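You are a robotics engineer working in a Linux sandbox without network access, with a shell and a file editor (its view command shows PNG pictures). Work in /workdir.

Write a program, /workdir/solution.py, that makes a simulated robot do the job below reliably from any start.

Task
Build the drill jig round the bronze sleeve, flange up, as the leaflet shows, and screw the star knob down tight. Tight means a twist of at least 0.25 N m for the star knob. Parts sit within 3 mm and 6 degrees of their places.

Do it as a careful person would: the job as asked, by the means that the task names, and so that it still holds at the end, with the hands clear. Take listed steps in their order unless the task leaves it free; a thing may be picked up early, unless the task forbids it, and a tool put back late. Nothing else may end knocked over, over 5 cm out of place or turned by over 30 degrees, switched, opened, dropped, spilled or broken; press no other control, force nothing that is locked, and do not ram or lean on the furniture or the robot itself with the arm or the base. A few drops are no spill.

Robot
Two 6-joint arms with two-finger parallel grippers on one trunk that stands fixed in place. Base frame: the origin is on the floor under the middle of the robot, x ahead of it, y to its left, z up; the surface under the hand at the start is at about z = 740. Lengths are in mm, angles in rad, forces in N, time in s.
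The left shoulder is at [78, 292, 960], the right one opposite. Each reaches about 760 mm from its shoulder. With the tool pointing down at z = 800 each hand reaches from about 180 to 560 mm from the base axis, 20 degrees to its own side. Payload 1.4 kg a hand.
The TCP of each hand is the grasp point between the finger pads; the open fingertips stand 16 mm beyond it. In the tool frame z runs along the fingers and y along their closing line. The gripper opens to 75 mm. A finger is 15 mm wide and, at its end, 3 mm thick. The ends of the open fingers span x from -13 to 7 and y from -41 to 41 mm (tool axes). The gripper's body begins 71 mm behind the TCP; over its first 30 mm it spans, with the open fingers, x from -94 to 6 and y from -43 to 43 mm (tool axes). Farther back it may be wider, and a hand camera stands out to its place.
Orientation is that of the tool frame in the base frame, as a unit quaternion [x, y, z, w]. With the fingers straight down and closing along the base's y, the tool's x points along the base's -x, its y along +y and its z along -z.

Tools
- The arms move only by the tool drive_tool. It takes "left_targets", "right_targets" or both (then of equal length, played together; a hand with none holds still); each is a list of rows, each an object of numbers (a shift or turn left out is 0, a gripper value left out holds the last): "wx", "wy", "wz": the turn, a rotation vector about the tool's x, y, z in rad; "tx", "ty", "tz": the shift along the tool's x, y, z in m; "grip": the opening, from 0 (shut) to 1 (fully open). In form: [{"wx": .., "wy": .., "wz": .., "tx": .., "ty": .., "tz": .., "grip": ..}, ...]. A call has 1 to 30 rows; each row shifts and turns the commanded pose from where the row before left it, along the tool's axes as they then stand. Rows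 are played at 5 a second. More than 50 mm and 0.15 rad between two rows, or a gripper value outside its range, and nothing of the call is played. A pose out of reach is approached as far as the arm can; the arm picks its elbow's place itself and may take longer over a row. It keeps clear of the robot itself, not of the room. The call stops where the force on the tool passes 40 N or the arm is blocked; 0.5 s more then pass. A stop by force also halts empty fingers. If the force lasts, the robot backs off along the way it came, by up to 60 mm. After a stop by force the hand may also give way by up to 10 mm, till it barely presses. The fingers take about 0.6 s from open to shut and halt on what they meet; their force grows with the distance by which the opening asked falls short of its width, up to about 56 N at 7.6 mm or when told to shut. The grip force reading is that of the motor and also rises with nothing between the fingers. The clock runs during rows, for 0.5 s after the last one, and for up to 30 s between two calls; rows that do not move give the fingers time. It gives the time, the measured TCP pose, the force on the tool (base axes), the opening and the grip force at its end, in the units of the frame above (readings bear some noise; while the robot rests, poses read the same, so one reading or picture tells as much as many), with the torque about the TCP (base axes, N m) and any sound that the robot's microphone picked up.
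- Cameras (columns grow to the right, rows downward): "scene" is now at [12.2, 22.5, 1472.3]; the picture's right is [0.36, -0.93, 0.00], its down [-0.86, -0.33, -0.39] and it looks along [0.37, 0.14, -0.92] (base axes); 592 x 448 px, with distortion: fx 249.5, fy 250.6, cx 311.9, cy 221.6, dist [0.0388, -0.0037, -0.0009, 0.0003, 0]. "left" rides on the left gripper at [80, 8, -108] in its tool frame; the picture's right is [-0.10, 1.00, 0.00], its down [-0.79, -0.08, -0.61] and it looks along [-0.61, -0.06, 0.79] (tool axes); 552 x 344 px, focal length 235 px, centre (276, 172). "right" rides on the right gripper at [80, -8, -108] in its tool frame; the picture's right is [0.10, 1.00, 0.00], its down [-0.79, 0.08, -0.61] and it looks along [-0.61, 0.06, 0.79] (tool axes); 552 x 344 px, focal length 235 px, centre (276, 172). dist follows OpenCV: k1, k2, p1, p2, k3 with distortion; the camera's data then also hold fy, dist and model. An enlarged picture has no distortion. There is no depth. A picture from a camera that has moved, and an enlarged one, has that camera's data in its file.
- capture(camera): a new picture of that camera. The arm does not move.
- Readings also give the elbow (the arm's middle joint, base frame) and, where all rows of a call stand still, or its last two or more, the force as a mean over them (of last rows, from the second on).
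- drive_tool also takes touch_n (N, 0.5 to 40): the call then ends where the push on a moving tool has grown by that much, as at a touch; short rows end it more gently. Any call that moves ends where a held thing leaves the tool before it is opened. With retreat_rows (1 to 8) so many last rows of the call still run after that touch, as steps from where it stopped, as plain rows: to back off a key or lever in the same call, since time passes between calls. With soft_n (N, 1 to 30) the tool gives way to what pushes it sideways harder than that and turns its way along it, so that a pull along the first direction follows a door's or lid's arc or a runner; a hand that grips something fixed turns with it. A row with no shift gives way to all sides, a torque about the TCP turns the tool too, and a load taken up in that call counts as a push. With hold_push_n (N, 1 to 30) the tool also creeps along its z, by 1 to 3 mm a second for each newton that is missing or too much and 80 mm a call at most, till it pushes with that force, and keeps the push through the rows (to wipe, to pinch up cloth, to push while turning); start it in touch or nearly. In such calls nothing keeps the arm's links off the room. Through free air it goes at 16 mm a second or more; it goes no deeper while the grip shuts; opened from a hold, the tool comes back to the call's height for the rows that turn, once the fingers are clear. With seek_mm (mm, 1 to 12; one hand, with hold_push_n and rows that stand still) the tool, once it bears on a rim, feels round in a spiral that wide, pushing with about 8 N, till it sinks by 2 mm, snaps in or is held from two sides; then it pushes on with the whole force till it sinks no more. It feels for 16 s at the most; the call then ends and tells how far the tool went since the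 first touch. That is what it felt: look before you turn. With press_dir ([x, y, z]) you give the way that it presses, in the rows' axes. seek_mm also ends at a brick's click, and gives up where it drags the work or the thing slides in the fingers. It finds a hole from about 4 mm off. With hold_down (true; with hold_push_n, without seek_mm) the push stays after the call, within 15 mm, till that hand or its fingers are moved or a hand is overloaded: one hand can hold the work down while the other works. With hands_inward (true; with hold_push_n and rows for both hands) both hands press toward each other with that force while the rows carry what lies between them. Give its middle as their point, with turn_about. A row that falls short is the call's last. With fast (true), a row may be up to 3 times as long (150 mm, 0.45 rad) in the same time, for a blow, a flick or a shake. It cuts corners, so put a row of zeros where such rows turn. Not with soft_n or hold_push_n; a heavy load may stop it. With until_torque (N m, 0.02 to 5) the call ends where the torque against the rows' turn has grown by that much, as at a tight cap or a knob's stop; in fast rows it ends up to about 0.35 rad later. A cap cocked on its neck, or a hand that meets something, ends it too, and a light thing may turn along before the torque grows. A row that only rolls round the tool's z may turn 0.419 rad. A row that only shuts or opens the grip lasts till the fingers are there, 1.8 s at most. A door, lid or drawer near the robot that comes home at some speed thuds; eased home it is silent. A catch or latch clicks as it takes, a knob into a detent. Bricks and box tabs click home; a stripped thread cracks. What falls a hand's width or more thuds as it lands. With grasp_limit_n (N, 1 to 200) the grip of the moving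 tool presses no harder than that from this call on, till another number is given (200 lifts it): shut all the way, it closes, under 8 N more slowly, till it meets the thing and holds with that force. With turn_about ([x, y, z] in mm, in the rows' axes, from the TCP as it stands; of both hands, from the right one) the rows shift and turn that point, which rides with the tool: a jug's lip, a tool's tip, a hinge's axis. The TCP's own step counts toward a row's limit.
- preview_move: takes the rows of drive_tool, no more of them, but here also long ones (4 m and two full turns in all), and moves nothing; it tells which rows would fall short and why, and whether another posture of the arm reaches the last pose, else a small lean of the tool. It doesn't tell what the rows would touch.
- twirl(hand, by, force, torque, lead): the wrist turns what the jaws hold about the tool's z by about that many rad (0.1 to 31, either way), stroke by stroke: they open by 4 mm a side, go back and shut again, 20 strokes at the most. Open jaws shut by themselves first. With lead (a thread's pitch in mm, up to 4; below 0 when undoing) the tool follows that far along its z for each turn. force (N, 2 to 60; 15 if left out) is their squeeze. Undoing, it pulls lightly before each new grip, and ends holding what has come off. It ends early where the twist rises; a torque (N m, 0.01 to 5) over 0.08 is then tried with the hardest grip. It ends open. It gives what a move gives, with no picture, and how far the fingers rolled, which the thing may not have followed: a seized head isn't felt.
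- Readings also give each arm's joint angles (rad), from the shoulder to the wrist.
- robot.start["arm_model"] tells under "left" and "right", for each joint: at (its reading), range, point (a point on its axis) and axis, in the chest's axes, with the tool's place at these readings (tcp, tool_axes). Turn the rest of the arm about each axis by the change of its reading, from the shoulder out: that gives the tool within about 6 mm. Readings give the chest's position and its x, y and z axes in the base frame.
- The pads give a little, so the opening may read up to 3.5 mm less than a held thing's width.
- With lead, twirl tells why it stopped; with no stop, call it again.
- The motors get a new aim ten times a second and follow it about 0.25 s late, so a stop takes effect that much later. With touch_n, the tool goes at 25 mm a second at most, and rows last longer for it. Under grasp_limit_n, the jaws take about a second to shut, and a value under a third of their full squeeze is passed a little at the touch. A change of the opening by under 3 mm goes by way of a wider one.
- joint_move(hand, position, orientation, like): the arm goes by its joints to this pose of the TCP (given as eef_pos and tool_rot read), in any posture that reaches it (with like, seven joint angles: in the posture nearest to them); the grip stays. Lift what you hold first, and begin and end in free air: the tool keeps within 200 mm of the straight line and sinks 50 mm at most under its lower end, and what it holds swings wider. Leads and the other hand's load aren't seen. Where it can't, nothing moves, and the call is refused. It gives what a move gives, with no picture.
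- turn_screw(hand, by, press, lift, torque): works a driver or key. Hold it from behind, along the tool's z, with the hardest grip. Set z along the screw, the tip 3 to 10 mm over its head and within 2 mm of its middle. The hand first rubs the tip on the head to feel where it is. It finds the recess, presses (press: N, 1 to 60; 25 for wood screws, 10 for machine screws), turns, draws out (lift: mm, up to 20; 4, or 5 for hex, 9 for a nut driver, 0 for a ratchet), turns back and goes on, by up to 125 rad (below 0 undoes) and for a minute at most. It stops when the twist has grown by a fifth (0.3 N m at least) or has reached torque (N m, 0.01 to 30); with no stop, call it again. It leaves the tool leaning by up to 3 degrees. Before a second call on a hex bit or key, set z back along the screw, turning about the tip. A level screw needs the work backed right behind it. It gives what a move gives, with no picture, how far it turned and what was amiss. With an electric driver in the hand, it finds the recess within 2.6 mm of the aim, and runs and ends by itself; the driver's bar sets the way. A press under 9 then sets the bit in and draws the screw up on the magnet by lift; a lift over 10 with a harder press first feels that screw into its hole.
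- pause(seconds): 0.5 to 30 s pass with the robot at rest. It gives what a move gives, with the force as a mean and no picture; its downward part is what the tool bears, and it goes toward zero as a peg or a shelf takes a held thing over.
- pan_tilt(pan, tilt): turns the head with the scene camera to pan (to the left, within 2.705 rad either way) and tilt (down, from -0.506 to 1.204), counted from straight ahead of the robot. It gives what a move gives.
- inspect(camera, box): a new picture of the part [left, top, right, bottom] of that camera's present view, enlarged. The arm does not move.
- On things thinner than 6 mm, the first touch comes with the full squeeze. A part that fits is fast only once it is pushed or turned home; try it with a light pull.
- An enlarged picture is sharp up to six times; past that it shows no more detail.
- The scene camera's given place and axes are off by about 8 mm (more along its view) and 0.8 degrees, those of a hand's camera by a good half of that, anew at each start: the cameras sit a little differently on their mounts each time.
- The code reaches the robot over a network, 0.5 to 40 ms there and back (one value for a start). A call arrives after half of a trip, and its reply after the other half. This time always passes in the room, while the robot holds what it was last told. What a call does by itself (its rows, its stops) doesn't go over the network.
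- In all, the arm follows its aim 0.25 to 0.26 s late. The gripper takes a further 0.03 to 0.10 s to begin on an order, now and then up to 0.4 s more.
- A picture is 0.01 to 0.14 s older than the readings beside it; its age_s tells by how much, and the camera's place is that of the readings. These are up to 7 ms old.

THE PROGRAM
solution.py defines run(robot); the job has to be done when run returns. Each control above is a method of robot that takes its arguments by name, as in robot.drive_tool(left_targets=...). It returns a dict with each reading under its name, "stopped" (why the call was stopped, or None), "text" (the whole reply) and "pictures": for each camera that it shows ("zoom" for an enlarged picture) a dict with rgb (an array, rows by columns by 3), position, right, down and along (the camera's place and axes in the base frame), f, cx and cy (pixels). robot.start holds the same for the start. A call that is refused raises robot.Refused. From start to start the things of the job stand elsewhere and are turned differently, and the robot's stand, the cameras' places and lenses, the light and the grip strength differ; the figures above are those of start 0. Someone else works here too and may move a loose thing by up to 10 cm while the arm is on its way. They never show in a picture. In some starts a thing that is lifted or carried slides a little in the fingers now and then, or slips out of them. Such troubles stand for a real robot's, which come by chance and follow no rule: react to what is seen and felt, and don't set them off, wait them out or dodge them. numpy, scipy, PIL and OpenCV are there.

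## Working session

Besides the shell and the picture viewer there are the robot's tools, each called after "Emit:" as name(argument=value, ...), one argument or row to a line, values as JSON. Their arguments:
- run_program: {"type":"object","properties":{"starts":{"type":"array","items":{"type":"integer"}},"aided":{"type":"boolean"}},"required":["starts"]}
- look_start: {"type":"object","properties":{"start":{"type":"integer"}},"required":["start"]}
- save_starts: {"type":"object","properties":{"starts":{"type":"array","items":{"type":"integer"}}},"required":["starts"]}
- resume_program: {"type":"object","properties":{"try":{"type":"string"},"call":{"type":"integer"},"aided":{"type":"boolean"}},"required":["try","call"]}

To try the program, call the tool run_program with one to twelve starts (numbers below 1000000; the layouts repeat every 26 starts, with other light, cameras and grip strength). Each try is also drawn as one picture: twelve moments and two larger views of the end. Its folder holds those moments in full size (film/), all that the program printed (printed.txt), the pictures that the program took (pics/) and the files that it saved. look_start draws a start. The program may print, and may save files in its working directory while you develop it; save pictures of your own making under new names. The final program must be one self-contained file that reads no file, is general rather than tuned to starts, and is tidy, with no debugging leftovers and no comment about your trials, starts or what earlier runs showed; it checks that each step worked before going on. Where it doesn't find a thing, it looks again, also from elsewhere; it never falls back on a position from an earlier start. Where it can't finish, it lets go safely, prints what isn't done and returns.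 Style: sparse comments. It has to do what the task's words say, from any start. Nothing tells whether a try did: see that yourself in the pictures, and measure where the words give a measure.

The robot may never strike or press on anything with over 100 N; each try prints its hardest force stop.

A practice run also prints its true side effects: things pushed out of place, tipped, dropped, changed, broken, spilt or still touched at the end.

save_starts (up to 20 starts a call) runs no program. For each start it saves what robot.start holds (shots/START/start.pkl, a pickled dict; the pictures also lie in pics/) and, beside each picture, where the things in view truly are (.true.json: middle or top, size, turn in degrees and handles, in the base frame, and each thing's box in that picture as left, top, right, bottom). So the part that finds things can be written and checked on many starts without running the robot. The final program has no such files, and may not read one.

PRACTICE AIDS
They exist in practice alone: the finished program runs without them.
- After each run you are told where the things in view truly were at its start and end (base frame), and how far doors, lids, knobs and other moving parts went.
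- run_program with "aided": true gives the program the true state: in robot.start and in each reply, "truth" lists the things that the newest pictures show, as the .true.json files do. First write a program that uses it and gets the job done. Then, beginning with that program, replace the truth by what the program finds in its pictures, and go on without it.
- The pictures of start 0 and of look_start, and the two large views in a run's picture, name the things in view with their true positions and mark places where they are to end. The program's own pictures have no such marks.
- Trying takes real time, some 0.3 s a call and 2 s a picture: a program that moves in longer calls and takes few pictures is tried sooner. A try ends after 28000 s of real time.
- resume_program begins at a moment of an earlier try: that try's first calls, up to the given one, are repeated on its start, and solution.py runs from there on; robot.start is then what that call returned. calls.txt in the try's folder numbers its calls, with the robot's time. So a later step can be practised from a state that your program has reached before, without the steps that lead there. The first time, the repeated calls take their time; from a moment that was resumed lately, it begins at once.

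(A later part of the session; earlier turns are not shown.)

View /workdir/runs/039_start302/film.png

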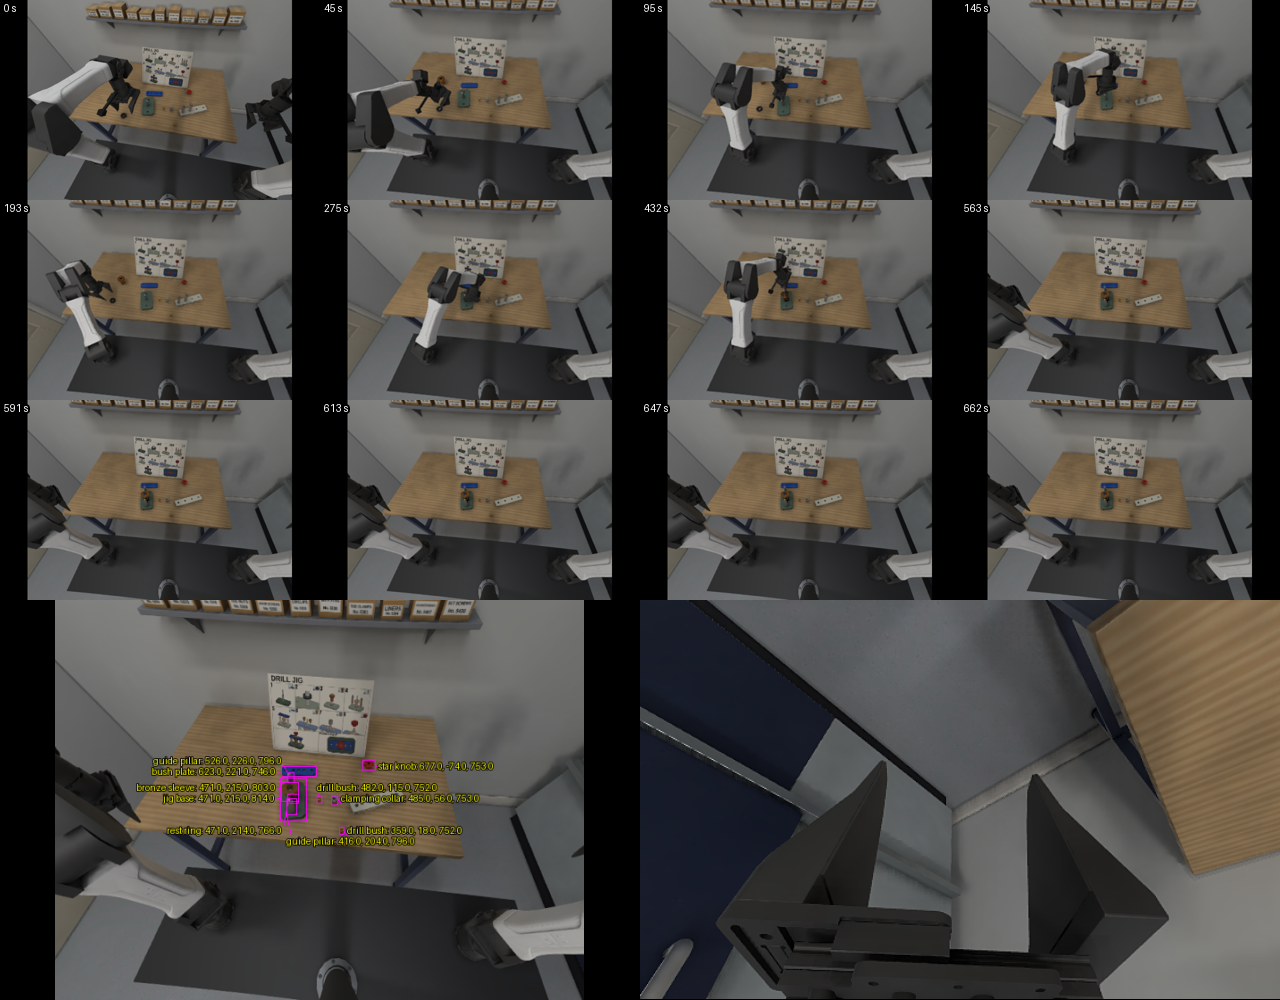

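View /workdir/pics/a.png

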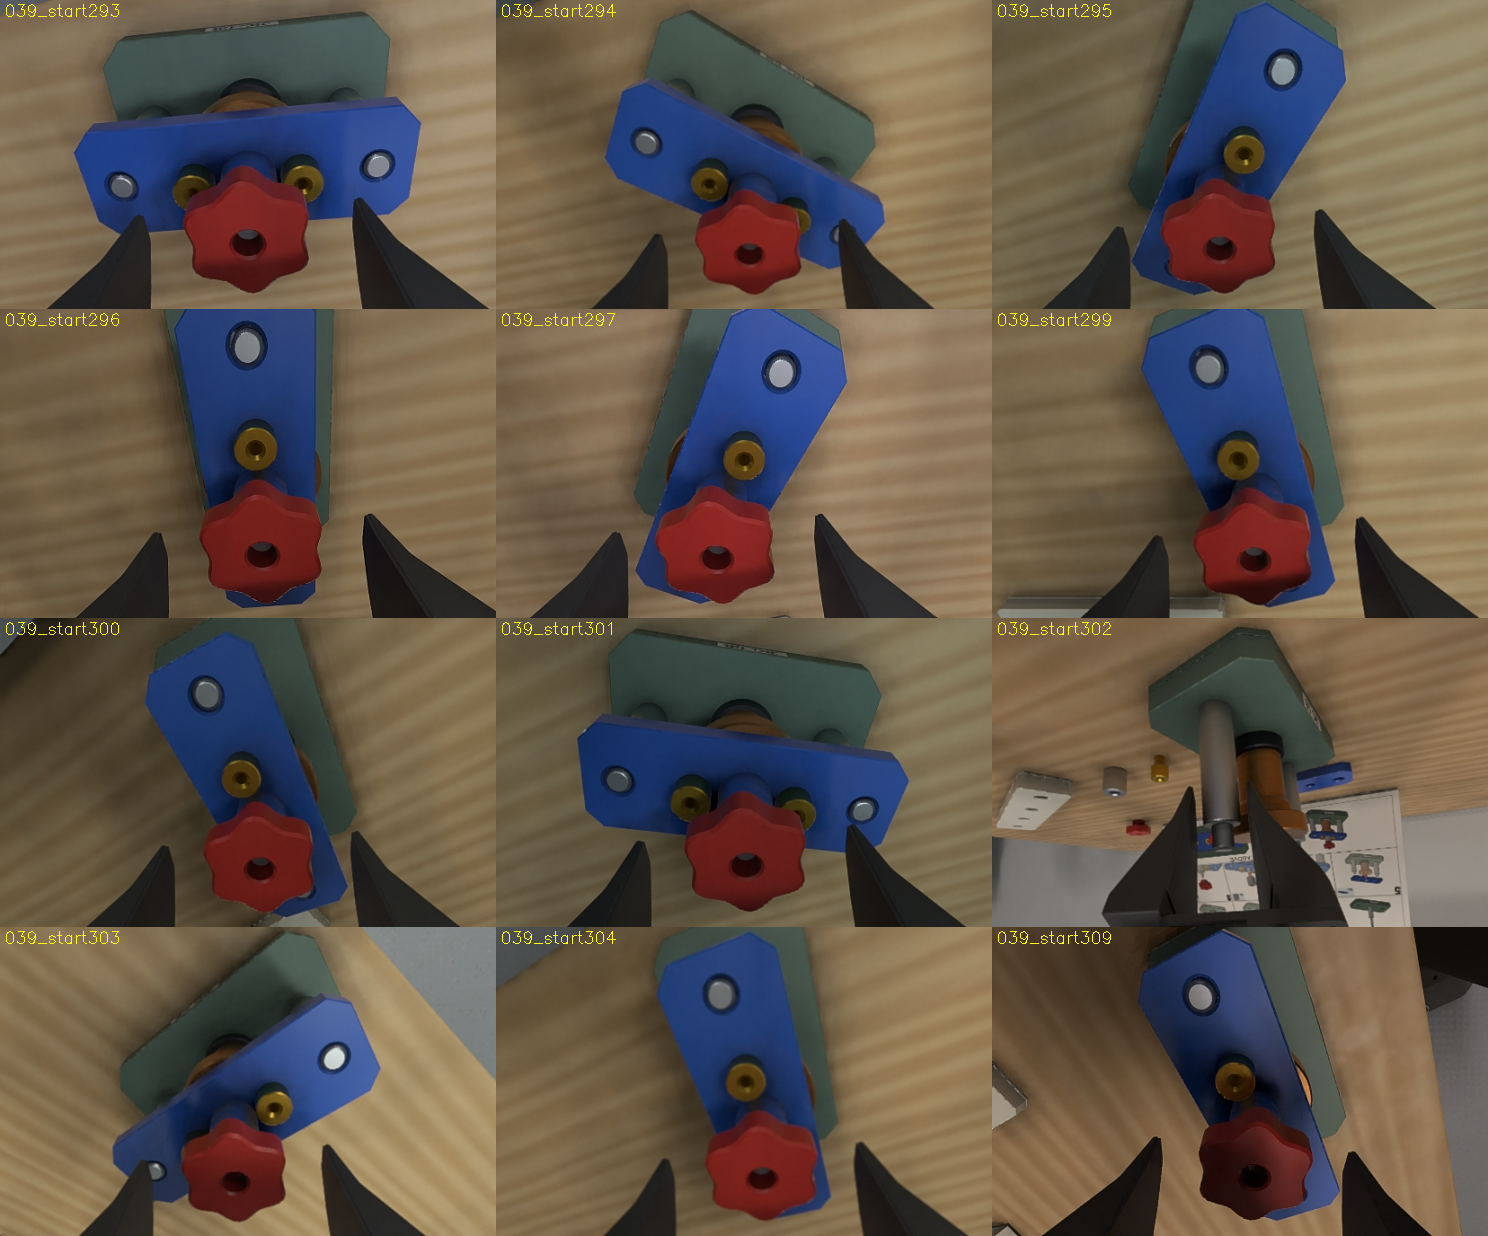

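```bash
cd /workdir/dev; cat plan.py
```

```text
# ---- Planning ----

PINCH, NIP = np.array([1.0, 0.0, 7.0]), np.array([1.5, 0.0, 9.5])
BULK = hand_shape(75).skin[hand_shape(75).skin[:, 2] < -30]
LEANS = np.radians([10, 0, -13, 20, 28, 36, 44, 50, 54, 57, 62, 68])
ALL_LEANS = np.radians(np.arange(-178, 180, 4))
KNOB_REACH = 405.0
FIXED = ("base", "holder", "pillar", "leaflet")
# lean: of the hand against the part's axis; turn: from the part's own frame, or the fixture's, to the frame as held.
Way = namedtuple("Way", "cost arm lean turn")
Move = namedtuple("Move", "cost thing arm lean turn spot")
Drag = namedtuple("Drag", "cost thing arm axes shift blockers")


def grasp_for(thing, lean):
    """The part's pose in the tool frame; a fallen part is taken with the very fingertips."""
    R = tool_axes(0, lean)
    if not thing.standing():
        return inv(pose(R, np.clip(thing.shape.height - 8.5, 8.5, 65) * UP - R @ NIP))
    drop = -((np.array([[7, 0, 15], [-3.7, 0, 15]]) - PINCH) @ R.T)[:, 2].min()
    T = pose(R, (thing.tips + drop) * UP - R @ PINCH)
    rise = np.clip(5.5 - apply(T, BULK)[:, 2].min(), 0, np.clip(thing.shape.height - thing.tips - 9, 0, 4))
    return inv(shifted(T, rise * UP))


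def pressing(thing, axes, shift):
    """The tool's pose and opening with which the fingertips bear on top of a part that is to be drawn along."""
    skin, tips = apply(thing.level(), thing.shape.skin), box((-3.7, 7.1), (-2.8, 2.8), [15]) @ axes.T
    crest = skin[skin[:, 2] > skin[:, 2].max() - 1.5].mean(0)
    if not thing.lying():
        crest[:2] = thing.middle()[:2] - 7 * (thing.shape.height > 20) * unit(shift[:2])
    return pose(axes, crest - tips[tips[:, 2] < tips[:, 2].min() + 1].mean(0)), 0.4 * thing.width * thing.lying()


def attitude(thing, grasp, tilt):
    """Cost and pose of the held part set on the table as near that tilt as the hand's bulk allows."""
    for miss in (0, 0.05, -0.05, 0.1, -0.1, 0.15, -0.15, 0.2, -0.2) + (0.27, -0.27) * bool(tilt):
        for sense in (1, -1):
            T = resting(thing.shape, np.zeros(2), 0, sense * (tilt + miss))
            if apply(T @ inv(grasp), BULK)[:, 2].min() > TABLE + 5:
                return 10 * abs(miss), T
    return np.inf, None


def cheapest(options):
    return min((o for o in options if o and o[0] < np.inf), key=lambda o: o[0], default=None)


def off_reach(arm, xy, lean):
    """By how many mm a place is outside the range where the arm works best with that lean."""
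    return np.maximum(np.abs(np.linalg.norm(xy - arm.shoulder, axis=-1) - 340 - 160 * np.clip(lean, 0, 0.6)) - 50, 0)


def swept(thing, shift):
    """The sides (normal and offset) of the area that a sliding thing passes over."""
    foot = thing.points()[:, :2]
    return ConvexHull(np.vstack([foot, foot + shift[:2]])).equations


def gap_to(area, points):
    return (points[:, :2] @ area[:, :2].T + area[:, 2]).max(1).min()


def gap_to_line(a, b, points):
    share = np.clip((points - a) @ (b - a) / np.square(b - a).sum(), 0, 1)
    return np.linalg.norm(points - a - share[:, None] * (b - a), axis=1).min(initial=np.inf)


class Planner(Bench):
    """Weighs the ways to take, carry and fit the parts."""

    def posture(self, arm, tools):
        """The cost of taking the tool to each of these poses, infinite if the arm cannot."""
        joints = []
        for T in tools:
            joints.append(arm.solve(T))
            if joints[-1] is None:
                return np.inf
        joints = np.array(joints)
        elbow, play = joints[:, 2].min(), min((joints - Q_LOW).min(), (Q_HIGH - joints).min())
        stretch = 5 * max(0, 1.0 - elbow) + 20 * max(0, 0.62 - elbow)
        return stretch + 6 * max(0, 0.12 - play) + 0.15 * np.abs(joints[:, 5]).max() ** 2

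    def strain(self, arm, thing, places, grasp, others, fixture=None):
        """The cost of holding a part at each of these poses, infinite if that cannot be done."""
        tools, own = [P @ inv(grasp) for P in places], apply(places[0], thing.shape.skin)
        floor = TABLE if fixture else own[:, 2].min()
        cost = self.posture(arm, tools) if apply(tools[0], BULK)[:, 2].min() > floor + 3.5 else np.inf
        if cost == np.inf:
            return cost
        opening, others = thing.gape(10), others[others[:, 2] > floor + 2]
        room = min(clearance(T, opening, others) for T in tools)
        if room < 1.5 or clearance(tools[0], opening, own) < 1:
            return np.inf
        if fixture:
            points = fixture.points()
            high = points[points[:, 2] > places[0][2, 3] + thing.tips - 1]
            tight = min(clearance(T, w, high) for T in tools for w in (thing.width, opening))
            if tight < 3.5 or clearance(tools[0], thing.width, points) < 1.5:
                return np.inf
            eye = apply(inv(fixture.T) @ tools[-1], MOUNT[arm.hand][:3, 3])
            cost += 5 * fixture.shape.hides(eye, apply(inv(fixture.T) @ places[-1], thing.shape.skin[::3]), 1.0).mean()
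            cost += 0.4 * max(0, 9 - tight)
        else:
            cost += 0.2 * max(0, 15 - gap_to_line(apply(tools[0], MOUNT[arm.hand][:3, 3]), own.mean(0), others))
        return cost + 0.15 * max(0, 24 - room)

    def nearby(self, xy, *but):
        points = self.obstacles(*but)
        return points[np.hypot(*(points[:, :2] - xy[:2]).T) < 330]

    def best_pick(self, arm, thing, lean, shifts=None, but=()):
        """The best way to take a thing with that lean and move it by the shifts."""
        T = thing.level()
        grasp, others = grasp_for(thing, lean), self.nearby(T[:3, 3], thing, *but)
        shifts = [0 * UP, (22 if thing.kind == "pillar" else 8) * UP] if shifts is None else shifts
        grudge = self.grudges[thing.kind, arm.hand, lean]
        ways = [(self.strain(arm, thing, [shifted(T @ turn, d) for d in shifts], grasp, others), turn)
                for turn in thing.turns()]
        cost, turn = min(ways, key=lambda w: w[0])
        return Way(cost + grudge, arm, lean, turn)

    def best_fit(self, arm, thing, grasp, step, fixture):
        """Cost and turn of the best way to bring a held part to its seat."""
        heights = np.linspace(step.seat, step.entries[0] + 10, 2 + int((step.entries[0] - step.seat) / 40))
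        others, T = self.nearby(fixture.T[:3, 3], thing, fixture), fixture.level()
        strokes = (0, -0.5, -1.0, -1.5) if step.kind == "knob" else (0,)
        ways = []
        for yaw in np.arange(0, 6.28, np.pi if step.kind == "plate" else np.pi / 12):
            places = [T @ pose(rz(yaw + a), [step.x, 0, z]) for a in strokes for z in heights]
            cost = self.strain(arm, thing, places, grasp, others, fixture)
            if cost < np.inf and arm.solve(T @ pose(rz(yaw), [step.x, 0, look_height(step)]) @ inv(grasp)) is None:
                cost += 1.5
            ways.append((cost, pose(rz(yaw))))
        return min(ways, key=lambda w: w[0])

    def ways_to_fit(self, thing, step):
        """The arms and leans with which a part can be fitted, the best first."""
        leans = {"knob": [0.0], "pillar": LEANS, "bush": LEANS[:8]}.get(step.kind, LEANS[:5])
        if not thing.standing():
            leans = np.radians([44, 50, 58, 62, 68, -28, -34, -42, -48])
        ways, easy = [], 0.55 if step.kind == "pillar" else 0.36
        for arm in self.arms:
            for lean in leans:
                cost, turn = self.best_fit(arm, thing, grasp_for(thing, lean), step, self.jig)
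                cost += abs(lean - 0.15) + 6 * np.clip(lean - easy, 0, 0.5) + 4 * (step.kind == "bush" and lean > 0.55)
                cost += 0.5 * (arm is not self.busy) + (not arm.sightings)
                ways += [Way(cost, arm, lean, turn)] if cost < np.inf else []
        return sorted(ways, key=lambda w: w.cost)

    def spots(self, thing, arm, lean, keep_off=None):
        """Free places on the table within the arm's easy reach, each with a rough cost."""
        radius = min(np.hypot(*thing.shape.skin[:, :2].T).max(), 45)
        grid = np.array([(x, y) for x in range(270, 600, 25) for y in range(-550, 560, 25)], float)
        room = cKDTree(self.obstacles(thing)[:, :2]).query(grid)[0] - radius
        rim = np.array([cv2.pointPolygonTest(self.table, tuple(p), True) for p in grid]) - radius
        cost = off_reach(arm, grid, lean) / 50 + np.maximum(70 - room, 0) / 20
        cost += np.maximum(110 - rim, 0) / 40 + np.hypot(*(grid - thing.T[:2, 3]).T) / 500
        return [(c, p) for c, p, r, e in zip(cost, grid, room, rim) if r > 22 and e > 35
                and (keep_off is None or gap_to(keep_off, p[None]) > radius + 45)]

    def ways_to_place(self, arm, thing, grasp, attitude, spot):
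        """Cost and pose of each way to set the held part on a spot."""
        others, ways = self.nearby(spot, thing), []
        for yaw in np.arange(0, 6.28, np.pi / 12):
            T = pose(rz(yaw), [*spot, 0]) @ attitude
            cost = self.strain(arm, thing, [T, shifted(T, 22 * UP)], grasp, others)
            if cost < np.inf and thing.shape.distance(apply(inv(T), others)) > 18:
                ways.append((cost, T))
        return sorted(ways, key=lambda w: w[0])

    def best_ferry(self, thing, arms, sequels, keep_off=None, tilt=0.0):
        """The best move of a part to a spot and a tilt where one of the sequels (ways to go on) can take it."""
        picks, moves = [], []
        for lean in LEANS if thing.standing() else ALL_LEANS:
            askew, T = attitude(thing, grasp_for(thing, lean), tilt)
            for arm in arms if T is not None else ():
                way = self.best_pick(arm, thing, lean)
                slant = np.arccos(-(T @ inv(grasp_for(thing, lean)))[2, 2])
                cost = way.cost + askew + abs(slant - 0.15) + 15 * max(slant - 0.75, 0) + (not arm.sightings)
                picks.append((cost, way, T, slant))
        picks.sort(key=lambda p: p[0])
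        best_of_each = [p for arm in arms for p in [p for p in picks if p[1].arm is arm and p[0] < np.inf][:2]]
        for picking, pick, held, slant in best_of_each:
            def rough(spot):
                return spot[0] + min((w.cost + off_reach(w.arm, spot[1], w.lean) / 40 for w in sequels), default=0)

            for cost, spot in sorted(self.spots(thing, pick.arm, slant, keep_off), key=rough)[:6]:
                ways = self.ways_to_place(pick.arm, thing, grasp_for(thing, pick.lean), held, spot)
                for placing, T in ways[:10 if tilt or thing.kind == "plate" else 1]:
                    after = Thing(thing.kind, settled(thing.shape, T, tilt))
                    then = [w.cost + self.best_pick(w.arm, after, w.lean, but=[thing]).cost for w in sequels[:4]]
                    total = 3 + picking + 0.5 * cost + placing + min(then, default=0)
                    moves.append(Move(total, thing, pick.arm, pick.lean, pick.turn, T))
        return cheapest(moves)

    def best_laying(self, thing, arms, keep_off=None):
        """The best move that leaves a fallen part lying so that it can be stood up next."""
        moves = []
        for tilt in [a for a in LOOKS[thing.kind].tilts if a < np.pi]:
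            sequels = [Way(0, arm, lean, None) for arm in self.arms for lean in (tilt - 0.56, 0.84 - tilt)]
            moves.append(self.best_ferry(thing, arms, sequels, keep_off, tilt))
        return cheapest(moves)

    def best_move(self, step, thing, arms):
        """Straight to the jig if that is easy enough, else by way of a spot where the part can be taken anew."""
        if not thing.standing() and step.kind != "pillar":
            ways = self.ways_to_fit(Thing(thing.kind, upright(thing.T)), step)
            return self.best_ferry(thing, arms, ways) or self.best_laying(thing, arms)
        ways = self.ways_to_fit(thing, step)
        move = cheapest(Move(w.cost + self.best_pick(w.arm, thing, w.lean).cost, thing, w.arm, w.lean, w.turn, None)
                        for w in ways if w.arm in arms)
        if not ways or (move and move.cost < 4 + ways[0].cost) or thing.plugged():
            return move
        if not thing.standing():
            ways = [w for w in ways if w.lean > 1.0 or w.lean < -0.7]
        return cheapest([move, ways and self.best_ferry(thing, arms, ways, tilt=np.pi / 2 * (not thing.standing()))])

    def best_clearing(self, thing, arms, area):
        return self.best_ferry(thing, arms, [], area) or (not thing.standing() and self.best_laying(thing, arms, area))

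    def blockers(self, thing, shift, margin):
        here, area = swept(thing, 0 * UP), swept(thing, shift)
        return [t for t in self.things
                if t is not thing and gap_to(area, t.points()) < min(margin, gap_to(here, t.points()) - 2)]

    def plight(self, thing, shift, others):
        """How hard a part would be to take after that shift; long parts are easier where they point at a shoulder."""
        xy, axis = (thing.middle() + shift)[:2], thing.T[:2, 0 if thing.kind == "plate" else 2]
        ways = [xy - arm.shoulder for arm in self.arms]
        reach = min(np.hypot(*d) + 110 * abs(unit(d) @ [axis[1], -axis[0]]) for d in ways)
        gap = others.query(thing.points()[::3, :2] + shift[:2])[0].min()
        return max(reach - 570, 0) / 25 + max(270 - xy[0], 0) / 15 + max(35 - gap, 0) / 4

    def best_press(self, thing, shift, blockers):
        """Cost, arm and tool axes of the best way to draw a part along."""
        others, floor, ways = self.nearby(thing.middle(), thing, *blockers), thing.points()[:, 2].min(), []
        others = others[others[:, 2] > floor + 2]
        for arm in self.arms:
            toward = np.arctan2(*(thing.middle()[:2] - arm.shoulder)[::-1])
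            if thing.lying():
                axes = [tool_axes(yaw_of(thing.level()) + a, lean) for a in (0, np.pi) for lean in LEANS[:9]]
            else:
                axes = [tool_axes(toward + a, lean) @ rz(roll)
                        for a in (0, -0.4, 0.4) for lean in LEANS[:9] for roll in (0, -1.5, 1.5)]
            for R in axes:
                T, opening = pressing(thing, R, shift)
                cost = self.posture(arm, [shifted(T, d) for d in (0 * UP, 25 * UP, shift)])
                if cost < np.inf:
                    room = min(clearance(shifted(T, s * shift), opening, others) for s in (0, 0.5, 1))
                    room = min(room, apply(T, BULK)[:, 2].min() - floor - 2)
                    if room > 1.5:
                        ways.append((cost + 0.15 * max(0, 24 - room) + 1 + R[2, 2] + (not arm.sightings), arm, R))
        return cheapest(ways)

    def best_drag(self, thing):
        """The best way to draw a part that is hard to take to where that is easier."""
        if thing.standing() and thing.kind in ("sleeve", "pillar", "bush"):
            return None
        options, now = [], self.plight(thing, 0 * UP, cKDTree(self.obstacles(thing)[:, :2]))
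        for shift in [length * rz(a)[:, 0] for length in (25, 50, 80, 110) for a in np.arange(0, 6.2, np.pi / 8)]:
            blockers = self.blockers(thing, shift, 10)
            rim = min(cv2.pointPolygonTest(self.table, (p[0], p[1]), True) for p in thing.points()[::5] + shift)
            if rim > 20 and not any(t.kind in FIXED for t in blockers):
                then = self.plight(thing, shift, cKDTree(self.obstacles(thing, *blockers)[:, :2]))
                if then < now - 0.9:
                    options.append((then + np.linalg.norm(shift) / 70 + 4 * len(blockers), shift, blockers))
        return cheapest(Drag(cost + way[0], thing, *way[1:], shift, blockers)
                        for cost, shift, blockers in sorted(options, key=lambda o: o[0])[:8]
                        for way in [self.best_press(thing, shift, blockers)] if way)

    def pillars_fit(self, limit):
        """Whether an arm can take each pillar straight to its hole, since they cannot be stood on the table."""
        pillars = [t for t in self.things if t.plugged()]
        pillars.sort(key=lambda t: -min(np.hypot(*(t.T[:2, 3] - arm.shoulder)) for arm in self.arms))
        shape, moves = self.jig.shape, []
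        for count, step in enumerate(STEPS):
            if pillars and step.kind == "pillar" and count >= self.done:
                self.jig.shape = built(count)
                moves.append(self.best_move(step, pillars[0], self.arms))
        self.jig.shape = shape
        return all(move and move.cost < limit for move in moves)

    def jig_in_reach(self):
        slack = 25 * (self.slid or self.done > 0)
        reach = min(np.hypot(*(self.jig.T[:2, 3] - arm.shoulder)) for arm in self.arms)
        well_placed = 230 - slack < reach < KNOB_REACH + slack and self.jig.T[0, 3] > 275 - slack
        return well_placed and self.pillars_fit(10 + slack)

    def best_slide(self):
        """Where to slide the jig: the shift, the way to hold it and the things that are in the way."""
        jig, start, options = self.jig, self.jig.T, []
        corners = apply(start, box((-80, 80), (-45, 45), [0]))
        for x in range(300, 480, 20):
            for y in range(-400, 401, 20):
                shift = np.array([x - start[0, 3], y - start[1, 3], 0])
                near, far = sorted(np.hypot(*([x, y] - arm.shoulder)) for arm in self.arms)
                if not 280 < near < KNOB_REACH - 20 or not 15 < np.linalg.norm(shift) < 400:
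                    continue
                rim = min(cv2.pointPolygonTest(self.table, (p[0], p[1]), True) for p in corners + shift)
                blockers = self.blockers(jig, shift, 18)
                if rim > 20 and not any(t.kind in FIXED for t in blockers):
                    room = gap_to(swept(Thing("base", shifted(start, shift)), 0 * UP), self.obstacles(jig, *blockers))
                    cost = np.linalg.norm(shift) / 100 + 2.5 * len(blockers) + max(35 - room, 0) / 15
                    options.append((cost + max(near - 350, 0) / 40 + max(far - 540, 0) / 100, shift, blockers))
        tried = []
        for _, shift, blockers in sorted(options, key=lambda o: o[0]):
            if len(tried) > 12 or any(np.linalg.norm(shift - other) < 35 for other in tried):
                continue
            tried.append(shift)
            shifts = np.linspace(0 * UP, shift, 2 + int(np.linalg.norm(shift) / 60))
            way = cheapest(w._replace(cost=w.cost + abs(w.lean - 0.15) + (not arm.sightings)) for arm in self.arms
                           for lean in LEANS for w in [self.best_pick(arm, jig, lean, shifts, blockers)])
            jig.T, things = shifted(start, shift), self.things
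            self.things = [t for t in things if t not in blockers]
            fits = way and self.pillars_fit(10)
            jig.T, self.things = start, things
            if fits:
                return shift, way, blockers
        return None
```

```bash
cd /workdir/dev; sed -n 1,420p job.py
```

```text
# ---- Handling and fitting ----

TIGHT = 0.55  # N m as read at the wrist, which includes the joints' friction
PATIENCE = 45
PECKS = np.array([(0, 0), (-1.5, 0), (0.7, 1.3), (0.7, -1.3), (-0.8, 1.4), (-0.8, -1.4), (1.6, 0)])


class Load:
    """A held part and its pose in the hand."""

    def __init__(self, thing, grasp):
        self.thing, self.grasp, self.threaded, self.stowings = thing, grasp, False, 0

    def lean(self):
        return np.arctan2(-self.grasp[0, 2], -self.grasp[2, 2])

    def tool(self, T):
        return T @ inv(self.grasp)

    def squared(self):
        """The grasp with the part turned about its own axis till its y axis lies along the closing line."""
        return self.grasp @ pose(rz(np.arctan2(-self.grasp[1, 0], self.grasp[1, 1])))


def swivelled(T, angle, about):
    return pose(rz(angle), about - rz(angle) @ about) @ T


def holding(thing, way):
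    return thing.level() @ way.turn @ inv(grasp_for(thing, way.lean))


class Handler(Planner):
    """Takes, carries and stands things."""

    def sight(self, arm, thing, radius):
        """The best fit of a thing within radius of its supposed place, in the hand's camera."""
        pic = arm.zoom(thing.points(), 0.8 * radius + 4)
        covers, rough = self.covers(pic, arm, thing), radius > 10
        T, give = (thing.T, 0.05) if thing.lying() else (thing.level(), 0.008)
        turns = (0, -0.2, 0.2, -0.4, 0.4) if thing.lying() else SWIVELS.get(thing.kind, (0,))
        poses = [shifted(swivelled(T, a, thing.middle()), z * UP) for a in turns for z in (0, -8, 8)]
        spread = [radius, radius, min(radius / 2, 5), give, give, 0.2 if len(turns) > 1 else 1e-4]
        fit = search(pic, thing.shape, poses if rough else poses[:1], radius, spread, covers, 10, slack=0.006)
        if rough and LOOKS[thing.kind].tilts and fit.support < (0.6 if thing.standing() else 0.8):
            xy, low = thing.middle()[:2], thing.points()[:, 2].min()
            levels = low + np.array([0, -9, 9, 20 if low < TABLE + 12 else -20])
            poses = [resting(thing.shape, xy, a, level=z) for z in levels for a in SWIVELS.get(thing.kind, (0,))]
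            spread = [radius, radius, 5, 0.008, 0.008, 0.2]
            standing = search(pic, thing.shape, poses, radius, spread, covers, 10, slack=0.004)
            fallen = fallen_fit(pic, thing.kind, xy, levels, radius, covers)
            other = max(standing, fallen, key=lambda f: f.support * (f.seen > 25))
            print("  other state %.2f / %.2f" % (other.support, fit.support), other.seen, other.T[:3, 2])  #D
            fit = other if other.support > max(fit.support * (fit.seen > 25) + 0.06, 0.58) else fit
        keep("locate " + thing.kind, pic, thing.shape, fit.T, covers)  #D
        print("  locate", thing.kind, "%.2f" % fit.support, fit.seen, fit.T[:3, 3], fit.T[:3, 3] - thing.T[:3, 3], "" if fit.T[2, 2] > .95 else fit.T[:3, 2])  #D
        return fit

    def locate(self, arm, thing, radius):
        """Put a thing's place right; gives how far it was off."""
        fit = self.sight(arm, thing, radius)
        if fit.support < 0.47 or fit.seen < 25:
            thing.doubt = ASTRAY
            raise Setback(f"the {thing.kind} is not where it was")
        middle = apply(fit.T, UP * thing.shape.height / 2)
        twin = min(self.of_kind(thing.kind), key=lambda t: np.linalg.norm(t.middle() - middle))
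        error = middle - twin.middle()
        twin.T, thing.T, thing.doubt = thing.T, fit.T, 3.0
        return error

    def regard(self, arm, thing, tool):
        """Bring the open hand near that pose and find the thing; what was surveyed with it is off by as much."""
        back = 50 + thing.points()[:, 2].max() - apply(tool, 15 * UP)[2]
        arm.opening = 75
        self.travel(arm, shifted(tool, -back * unit(tool[:3, 2] - 0.5 * UP)))
        steady = thing.doubt >= SCENE_DOUBT and thing.standing()
        error = self.locate(arm, thing, 12 + 2 * thing.doubt) * [1, 1, 0]
        for other in self.things:
            if steady and other.doubt >= SCENE_DOUBT and np.linalg.norm(error) < 25:
                other.T = shifted(other.T, error)

    def close_in(self, arm, thing, way):
        """Bring the open fingers round a thing; tells whether it stayed in sight and in its place."""
        def tool(z=0.0):
            return shifted(holding(thing, way), z * UP)

        def in_place(radius):
            fit = self.sight(arm, thing, radius)
            if fit.seen >= 25:
                thing.T, thing.doubt = (fit.T, 3.0) if fit.support >= 0.42 else (thing.T, SCENE_DOUBT - 1)
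            return fit.support >= 0.42 or fit.seen < 25

        over = min(thing.points()[:, 2].max() - apply(tool(), 15 * UP)[2], 42) + 10
        others = self.nearby(thing.T[:3, 3], thing)
        others = others[others[:, 2] > thing.points()[:, 2].min() + 2]
        spare = next((s for s in (22, 16) if clearance(tool(), thing.gape(s), others) > 6), 10)
        arm.opening = thing.gape(spare)
        self.travel(arm, tool(over))
        arm.settle(tool(over), PINCH, 2.0, 4.0)
        if not in_place(6):
            return False
        arm.settle(tool(9), PINCH, 1.5, 3.0, first=1.4)
        if not thing.standing() and not in_place(4):
            return False
        for _ in range(3):
            arm.settle(tool(), PINCH, 0.9, 1.5, first=1.2)
            seen = in_place(4)
            miss = np.linalg.norm(apply(arm.pose(), PINCH) - apply(tool(), PINCH))
            print("  at grasp", apply(arm.pose(), PINCH) - apply(tool(), PINCH))  #D
            if not seen or miss < 2.0:
                break
        if seen and miss < 4.0:
            return True
        self.withdraw(arm, over)
        return False

    def take_hold(self, arm, thing, way):
        """Shut the fingers on a thing; gives its pose in the hand."""
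        place = thing.T if thing.kind == "knob" and thing.lying() else thing.level()
        grasp, opening = inv(arm.pose()) @ place @ way.turn, arm.opening
        grasp[1, 3] -= apply(grasp, UP * thing.shape.height / 2)[1]
        arm.grip(thing.gape(5))
        arm.grip(0, grasp_limit_n=200)
        print("  width", arm.width(), arm.reply[arm.hand + "_finger_force"])  #D
        if not thing.width - 5 < arm.width() < thing.gape(3):
            arm.grip(opening)
            self.withdraw(arm, 30)
            raise Setback(f"the fingers missed the {thing.kind}")
        return grasp

    def check_hold(self, arm):
        if arm.width() < arm.load.thing.width - 6:
            raise Setback(f"the {arm.load.thing.kind} slipped out")

    def view_load(self, arm):
        """See how the held part sits in the hand."""
        self.check_hold(arm)
        thing, grasp = arm.load.thing, arm.load.grasp
        pic = arm.zoom(apply(arm.pose() @ grasp, thing.shape.skin), 7)
        covers, T, axes = self.covers(pic, arm, thing), pic.tool @ grasp, pic.tool[:3, :3]
        spread = [4, 1, 4, 0.015, 0.1, 0.02 if thing.standing() else 0.05]
        fit = fit_shape(pic, thing.shape, T, spread, covers, 14, axes=axes)
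        if fit.support < 0.65:
            swung = [pic.tool @ nudge(np.eye(4), np.array([0, 0, z, 0, a, 0]), PINCH) @ grasp @ pose(rz(spin))
                     for a in (-0.6, -0.45, -0.3, -0.15, 0, 0.15, 0.3, 0.45, 0.6) for z in (-4, 0, 4, 8)
                     for spin in (SWIVELS["knob"] if thing.kind == "knob" and thing.lying() else (0,))]
            fits = [fit_shape(pic, thing.shape, U, spread, covers, 10, axes=axes)
                    for _, U in scan(pic, thing.shape, swung, 9, covers, 5)]
            # A shiny part mirrors what is round it, so a new pose has to fit clearly better than the old one.
            fit = max([fit] + fits, key=lambda f: f.support - 0.015 * min(np.linalg.norm(f.T[:3, 3] - T[:3, 3]), 10))
        keep("load " + thing.kind, pic, thing.shape, fit.T, covers)  #D
        D = inv(T) @ fit.T  #D
        print("  load %.2f" % fit.support, fit.seen, D[:3, 3], np.degrees(rotvec(D[:3, :3])), arm.width())  #D
        if fit.support > 0.4:
            arm.load.grasp = inv(pic.tool) @ fit.T

    def lift(self, arm, thing, way):
        """Take a part and lift it clear."""
        arm.load = Load(thing, self.take_hold(arm, thing, way))
        self.things.remove(thing)
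        start = arm.pose()
        arm.force_at = apply(arm.load.grasp, UP * thing.shape.height / 2)
        arm.ease(shifted(start, 3 * UP), 1.0, force=WEIGHTS[thing.kind] * UP)
        if thing.plugged():
            arm.ease(shifted(start, 22 * UP), 1.5)
        clear = fk(arm.hand, arm.nearest(shifted(start, 42 * UP)))
        arm.straight(clear, 8)
        self.check_hold(arm)
        arm.settle(clear, PINCH, 3.0, 4.0, first=1.5)
        self.view_load(arm)

    def let_go(self, arm, thing):
        """Take the strain off the arm and open the fingers a little."""
        arm.play([arm.joints()] * 5, force=np.zeros(3))
        arm.load = None
        arm.grip(thing.gape(9))

    def withdraw(self, arm, rise=25.0):
        arm.ease(shifted(arm.target(), rise * UP), 4.0)

    def resting_place(self, arm, wish):
        """The tilt and pose at which the part, as it is now held, can be set down; like wish if that is given."""
        thing, grasp = arm.load.thing, arm.load.squared()
        wished = np.pi / 2 * (thing.kind == "pillar") if wish is None else np.arccos(min(wish[2, 2], 1))
        for tilt in sorted([0.0] + [a for a in LOOKS[thing.kind].tilts if a < np.pi], key=lambda a: abs(a - wished)):
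            held = attitude(thing, grasp, tilt)[1]
            if held is None:
                continue
            if wish is not None:
                ways = self.ways_to_place(arm, thing, grasp, held, apply(wish, UP * thing.shape.height / 2)[:2])
                if ways:
                    return tilt, min(ways, key=lambda w: w[0] + 8 * angle_between(w[1], wish))[1]
            spots = sorted(self.spots(thing, arm, np.arccos(-(held @ inv(grasp))[2, 2])), key=lambda s: s[0])[:12]
            best = cheapest((cost + rough, T) for rough, xy in spots
                            for cost, T in self.ways_to_place(arm, thing, grasp, held, xy)[:1])
            if best:
                return tilt, best[1]
        raise Setback(f"there is no room to put the {thing.kind} down")

    def put_down(self, arm, wish=None):
        """Set the held part on the table."""
        load, thing = arm.load, arm.load.thing
        for _ in range(3):
            grasp = load.squared()
            tilt, spot = self.resting_place(arm, wish)
            self.travel(arm, shifted(spot, 28 * UP) @ inv(grasp))
            arm.settle(shifted(spot, 28 * UP) @ inv(grasp), PINCH, 3.0, 4.0)
            self.view_load(arm)
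            if angle_between(grasp, load.squared()) < 0.06:
                break
        height = np.inf
        for depth in (12, 3, -5, -13, -21, -29):
            arm.ease(shifted(spot, depth * UP) @ inv(load.squared()), 2.0, force=(WEIGHTS[thing.kind] - 1.5) * UP)
            self.check_hold(arm)
            before, height = height, apply(arm.pose() @ load.grasp, thing.shape.skin)[:, 2].min()
            print("  down", depth, height - TABLE)  #D
            if before - height < 2.5:
                break
        else:
            raise Setback("the table was not felt")
        arm.ease(arm.pose(), force=-0.5 * UP)
        thing.T, thing.doubt = settled(thing.shape, arm.pose() @ (load.squared() if tilt else load.grasp), tilt), 3.0
        self.let_go(arm, thing)
        self.things.append(thing)
        self.withdraw(arm, thing.points()[:, 2].max() + 15 - apply(arm.pose(), 15 * UP)[2])
        self.locate(arm, thing, 8 if spot[2, 2] > 0.999 else 25)

    def drag(self, arm, thing, axes, shift):
        """Press the fingertips on a part and draw it over the table."""
        def tool(z):
            return shifted(pressing(thing, axes, shift)[0], z * UP)

        self.regard(arm, thing, tool(0))
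        arm.opening, arm.force_at = pressing(thing, axes, shift)[1], 15 * UP
        self.travel(arm, tool(14))
        for z in (14, 5):
            arm.settle(tool(z), arm.force_at, 1.2, 2.5)
            self.locate(arm, thing, 6)
        arm.settle(tool(2), arm.force_at, 1.0, 2.5, first=1.2)
        start, press = tool(-1), -(2.5 + 0.6 * WEIGHTS[thing.kind]) * UP
        arm.ease(start, 0.8, force=press)
        pull = 0.45 * (WEIGHTS[thing.kind] - press[2]) * unit(shift)
        print("  pressed", arm.pose()[:3, 3] - start[:3, 3])  #D
        arm.ease(shifted(start, 6 * unit(shift)), 1.0, force=press + pull)
        arm.ease(shifted(start, shift), 2.5)
        print("  dragged", arm.pose()[:3, 3] - start[:3, 3])  #D
        keep("dragged", arm.zoom(shifted(thing.T, shift)[None, :3, 3], 60))  #D
        thing.T = shifted(thing.T, (arm.pose() - start)[:3, 3] * [1, 1, 0])
        arm.ease(arm.pose(), force=np.zeros(3))
        self.withdraw(arm, 35)

    def slide(self, arm, way, shift):
        """Draw the jig over the table, taking part of its weight as long as the fingers hold the base itself."""
        jig = self.jig
        grasp = self.take_hold(arm, jig, way)
        start, relief = arm.pose(), 11.0 * (self.done < 2)
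        arm.force_at, pull = PINCH, 0.3 * (WEIGHTS["base"] - relief) * unit(shift)
        arm.ease(start, force=relief * UP)
        for share in np.linspace(0, 1, 2 + int(np.linalg.norm(shift) / 25))[1:]:
            goal = shifted(start, share * shift)
            moved = arm.ease(goal, 3.0, force=relief * UP + pull)
            lag = apply(goal, PINCH) - apply(arm.pose(), PINCH)
            print("  slide", lag, pull, np.degrees(rotvec(arm.pose()[:3, :3] @ goal[:3, :3].T)), arm.width(), arm.reply[arm.hand + "_contact_force"])  #D
            pull = pull + 0.2 * lag * [1, 1, 0]
            if not moved or np.linalg.norm(pull) > 25 or arm.width() < jig.width - 6:
                break
        jig.T, jig.doubt = upright(arm.pose() @ grasp @ inv(way.turn), jig.T[2, 3]), 6.0
        self.slid = True
        arm.ease(arm.pose(), force=np.zeros(3))
        self.let_go(arm, jig)
        arm.grip(jig.gape(22))
        self.withdraw(arm, STUD_TOP + 15 - jig.tips)
        self.locate(arm, jig, 15)


class Fitting:
    """Brings a held part to its seat on a fixture; turn is the one that suits the planned grasp."""

    def __init__(self, job, arm, load, step, fixture, turn, planned):
        self.job, self.arm, self.load, self.thing = job, arm, load, load.thing
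        self.step, self.fixture, self.yaw, self.planned = step, fixture, yaw_of(turn), planned
        self.weight = WEIGHTS[step.kind]

    def place(self, z, dx=0.0, dy=0.0):
        return self.fixture.T @ pose(rz(self.yaw), [self.step.x, 0, 0]) @ pose(p=[dx, dy, z])

    def tool(self, z, dx=0.0, dy=0.0):
        return self.load.tool(self.place(z, dx, dy))

    def part(self):
        """The part's pose over its hole or pin."""
        return inv(self.place(0)) @ self.arm.pose() @ self.load.grasp

    def view_fixture(self, *hiding):
        """Put the fixture's place right, unless too little of it shows; gives the picture."""
        fixture, arm = self.fixture, self.arm
        pic = arm.zoom(np.vstack([fixture.points()] + [apply(T, s.skin) for s, T, _ in hiding]), 4 + fixture.doubt)
        covers, T = self.job.covers(pic, arm, fixture) + list(hiding), fixture.level()
        fit = NO_FIT
        if fixture.doubt <= 2:
            fit = fit_shape(pic, fixture.shape, T, [2, 2, 2, 0.006, 0.006, 0.02], covers, 8)
            if fit.seen < 60 or (fit.seen < 150 and fit.support < 0.45):
                return pic
        near, wide = (8 + 2 * fixture.doubt, (0,), (0, -5, 5)), (40, (0, -0.1, 0.1), (0, -8, 8, -16, 16))
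        for radius, turns, lifts in (near, wide):
            if fit.support < 0.45:
                poses = [T @ pose(rz(a), z * UP) for a in turns for z in lifts]
                fit = search(pic, fixture.shape, poses, radius, [6, 6, 4, 0.006, 0.006, 0.04], covers, 8)
        keep("jig", pic, fixture.shape, fit.T, covers)  #D
        print("  jig %.2f" % fit.support, fit.seen, fit.T[:3, 3] - fixture.T[:3, 3], np.degrees(fit.T[:2, 2]))  #D
        if fit.support < 0.45 or fit.seen < 30:
            fixture.doubt = ASTRAY
            raise Setback(f"the {fixture.kind} is not where it was")
        fixture.T, fixture.doubt = fit.T, 2.0
        return pic

    def look(self, at_load):
        self.job.check_hold(self.arm)
        if at_load:
            self.job.view_load(self.arm)
        self.view_fixture()
        print("  part at", self.part()[:3, 3], np.degrees(rotvec(self.part()[:3, :3])))  #D
        return self.part()

    def hover(self, z, dy, within, at_load):
        """Come to rest with the part at that height; tells whether it is seen to be in line."""
        for _ in range(3):
            self.arm.settle(self.tool(z, 0, dy), self.load.grasp[:3, 3], 0.6 * within, first=1.3)
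            D, at_load = self.look(at_load), False
            off = max(np.hypot(D[0, 3], D[1, 3] - dy) / within, angle_between(D, np.eye(4)) / 0.017)
            if off < 1 or self.swung():
                break
        return off < 2.5

    def swung(self):
        """Whether the part has turned so far in the fingers that its way has to be planned anew."""
        return self.part()[2, 3] > self.step.entries[0] - 3 and angle_between(self.planned, self.load.grasp) > 0.07

    def aside(self):
        """The side from which a plate comes in, so that it does not hide the pins."""
        sides = (-1, 1) if self.step.kind == "plate" else (0,)
        return min(sides, key=lambda k: abs(np.linalg.norm(self.tool(0, 0, 60 * k)[:2, 3] - self.arm.shoulder) - 330))

    def approach(self):
        """Come to rest over the fixture."""
        arm, height = self.arm, look_height(self.step)
        for _ in range(3):
            if angle_between(self.planned, self.load.grasp) > 0.07:
                cost, turn = self.job.best_fit(arm, self.thing, self.load.grasp, self.step, self.fixture)
                print("  replanned", cost, np.degrees([angle_between(self.planned, self.load.grasp), yaw_of(turn)]))  #D
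                if cost == np.inf:
                    raise Setback(f"the {self.step.kind} has turned in the fingers")
                self.yaw, self.planned = yaw_of(turn), self.load.grasp
            places = [self.tool(height, 0, dy * self.aside()) for dy in (70, 55, 42)]
            over = next((T for T in places if arm.solve(T) is not None), places[-1])
            self.fixture.doubt = max(self.fixture.doubt, 4.0)
            self.job.travel(arm, over)
            arm.settle(over, self.load.grasp[:3, 3], 3.0, 4.0)
            arm.check_order()
            self.look(True)
            if not self.swung():
                return

    def entered(self, entry):
        self.job.check_hold(self.arm)
        return self.part()[2, 3] < entry - 4.5 and np.hypot(*self.part()[:2, 3]) < 8

    def enter(self, entry):
        """Get past a height where a hole has to meet a pin, pecking round the place if need be."""
        arm, pecks = self.arm, 0
        within = 2.0 if entry == STUD_TOP and self.step.kind in ("ring", "sleeve") else 1.0
        for attempt in range(len(PECKS)):
            if self.swung():
                self.approach()
            far = self.part()[2, 3] > entry + 25
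            if entry == STUD_TOP and self.aside():
                self.hover(entry + 9, 30 * self.aside(), 3.0, attempt > 0)
            elif far:
                arm.ease(self.tool(entry + 10), 4.0, force=self.weight * UP)
            if not self.hover(entry + 4.5, 0, within, attempt > 0 or far) or self.swung():
                continue
            aim, pecks = PECKS[pecks] - [1.2 * np.clip(self.load.lean(), -0.3, 0.7), 0], pecks + 1
            arm.settle(self.tool(entry - 1, *aim), self.load.grasp[:3, 3], 0.8 * within, 2.5, first=1.2)
            arm.ease(self.tool(entry - 3.5, *aim), 0.9)
            arm.ease(self.tool(entry - 6, *aim), 0.9, force=(self.weight - 2.5 - 0.5 * pecks) * UP)
            print("  pushed", self.part()[:3, 3] - entry * UP, arm.reply[arm.hand + "_contact_force"], aim)  #D
            if not self.entered(entry):
                self.look(True)
            if self.entered(entry):
                return
            arm.ease(self.tool(entry + 7, *aim), force=self.weight * UP)
        raise Setback(f"the {self.step.kind} does not go in")

    def finish(self):
        """From wherever over its seat the part is held."""
        for entry in self.step.entries:
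            if self.part()[2, 3] > entry - 4.5:
                self.enter(entry)
        if self.step.kind == "knob":
            self.screw()
        else:
            self.seat()

    def height_seen(self, *likely):
        """The height over the fixture's foot and the yaw of the part, let go of; None if it is not there."""
        step, shape = self.step, self.thing.shape
        pic = self.view_fixture((shape, self.place(max(likely, default=step.seat)), 2.0))
        covers = self.job.covers(pic, self.arm)
        covers = [(s, T, -0.3 if s is self.fixture.shape else margin) for s, T, margin in covers]
        spread = [0.4, 0.4, 5, 0.004, 0.004, 0.1 if step.kind == "knob" else 0.004]
        turns = SWIVELS["knob"] if step.kind == "knob" else (0,)
        for heights, needed in ((likely, 0.4), (np.arange(step.seat, step.entries[0] + 3, 3), 0.55)):
            fit = max((fit_shape(pic, shape, self.place(h) @ pose(rz(a)), spread, covers, 6)
                       for h in heights for a in turns), key=lambda f: f.support, default=NO_FIT)
            D = inv(self.place(0)) @ fit.T
            keep("seat", pic, shape, fit.T, covers) if len(heights) else None  #D
            print("  seen %.2f" % fit.support, fit.seen, D[:3, 3] - step.seat * UP, len(heights))  #D
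            if fit.support > needed:
```

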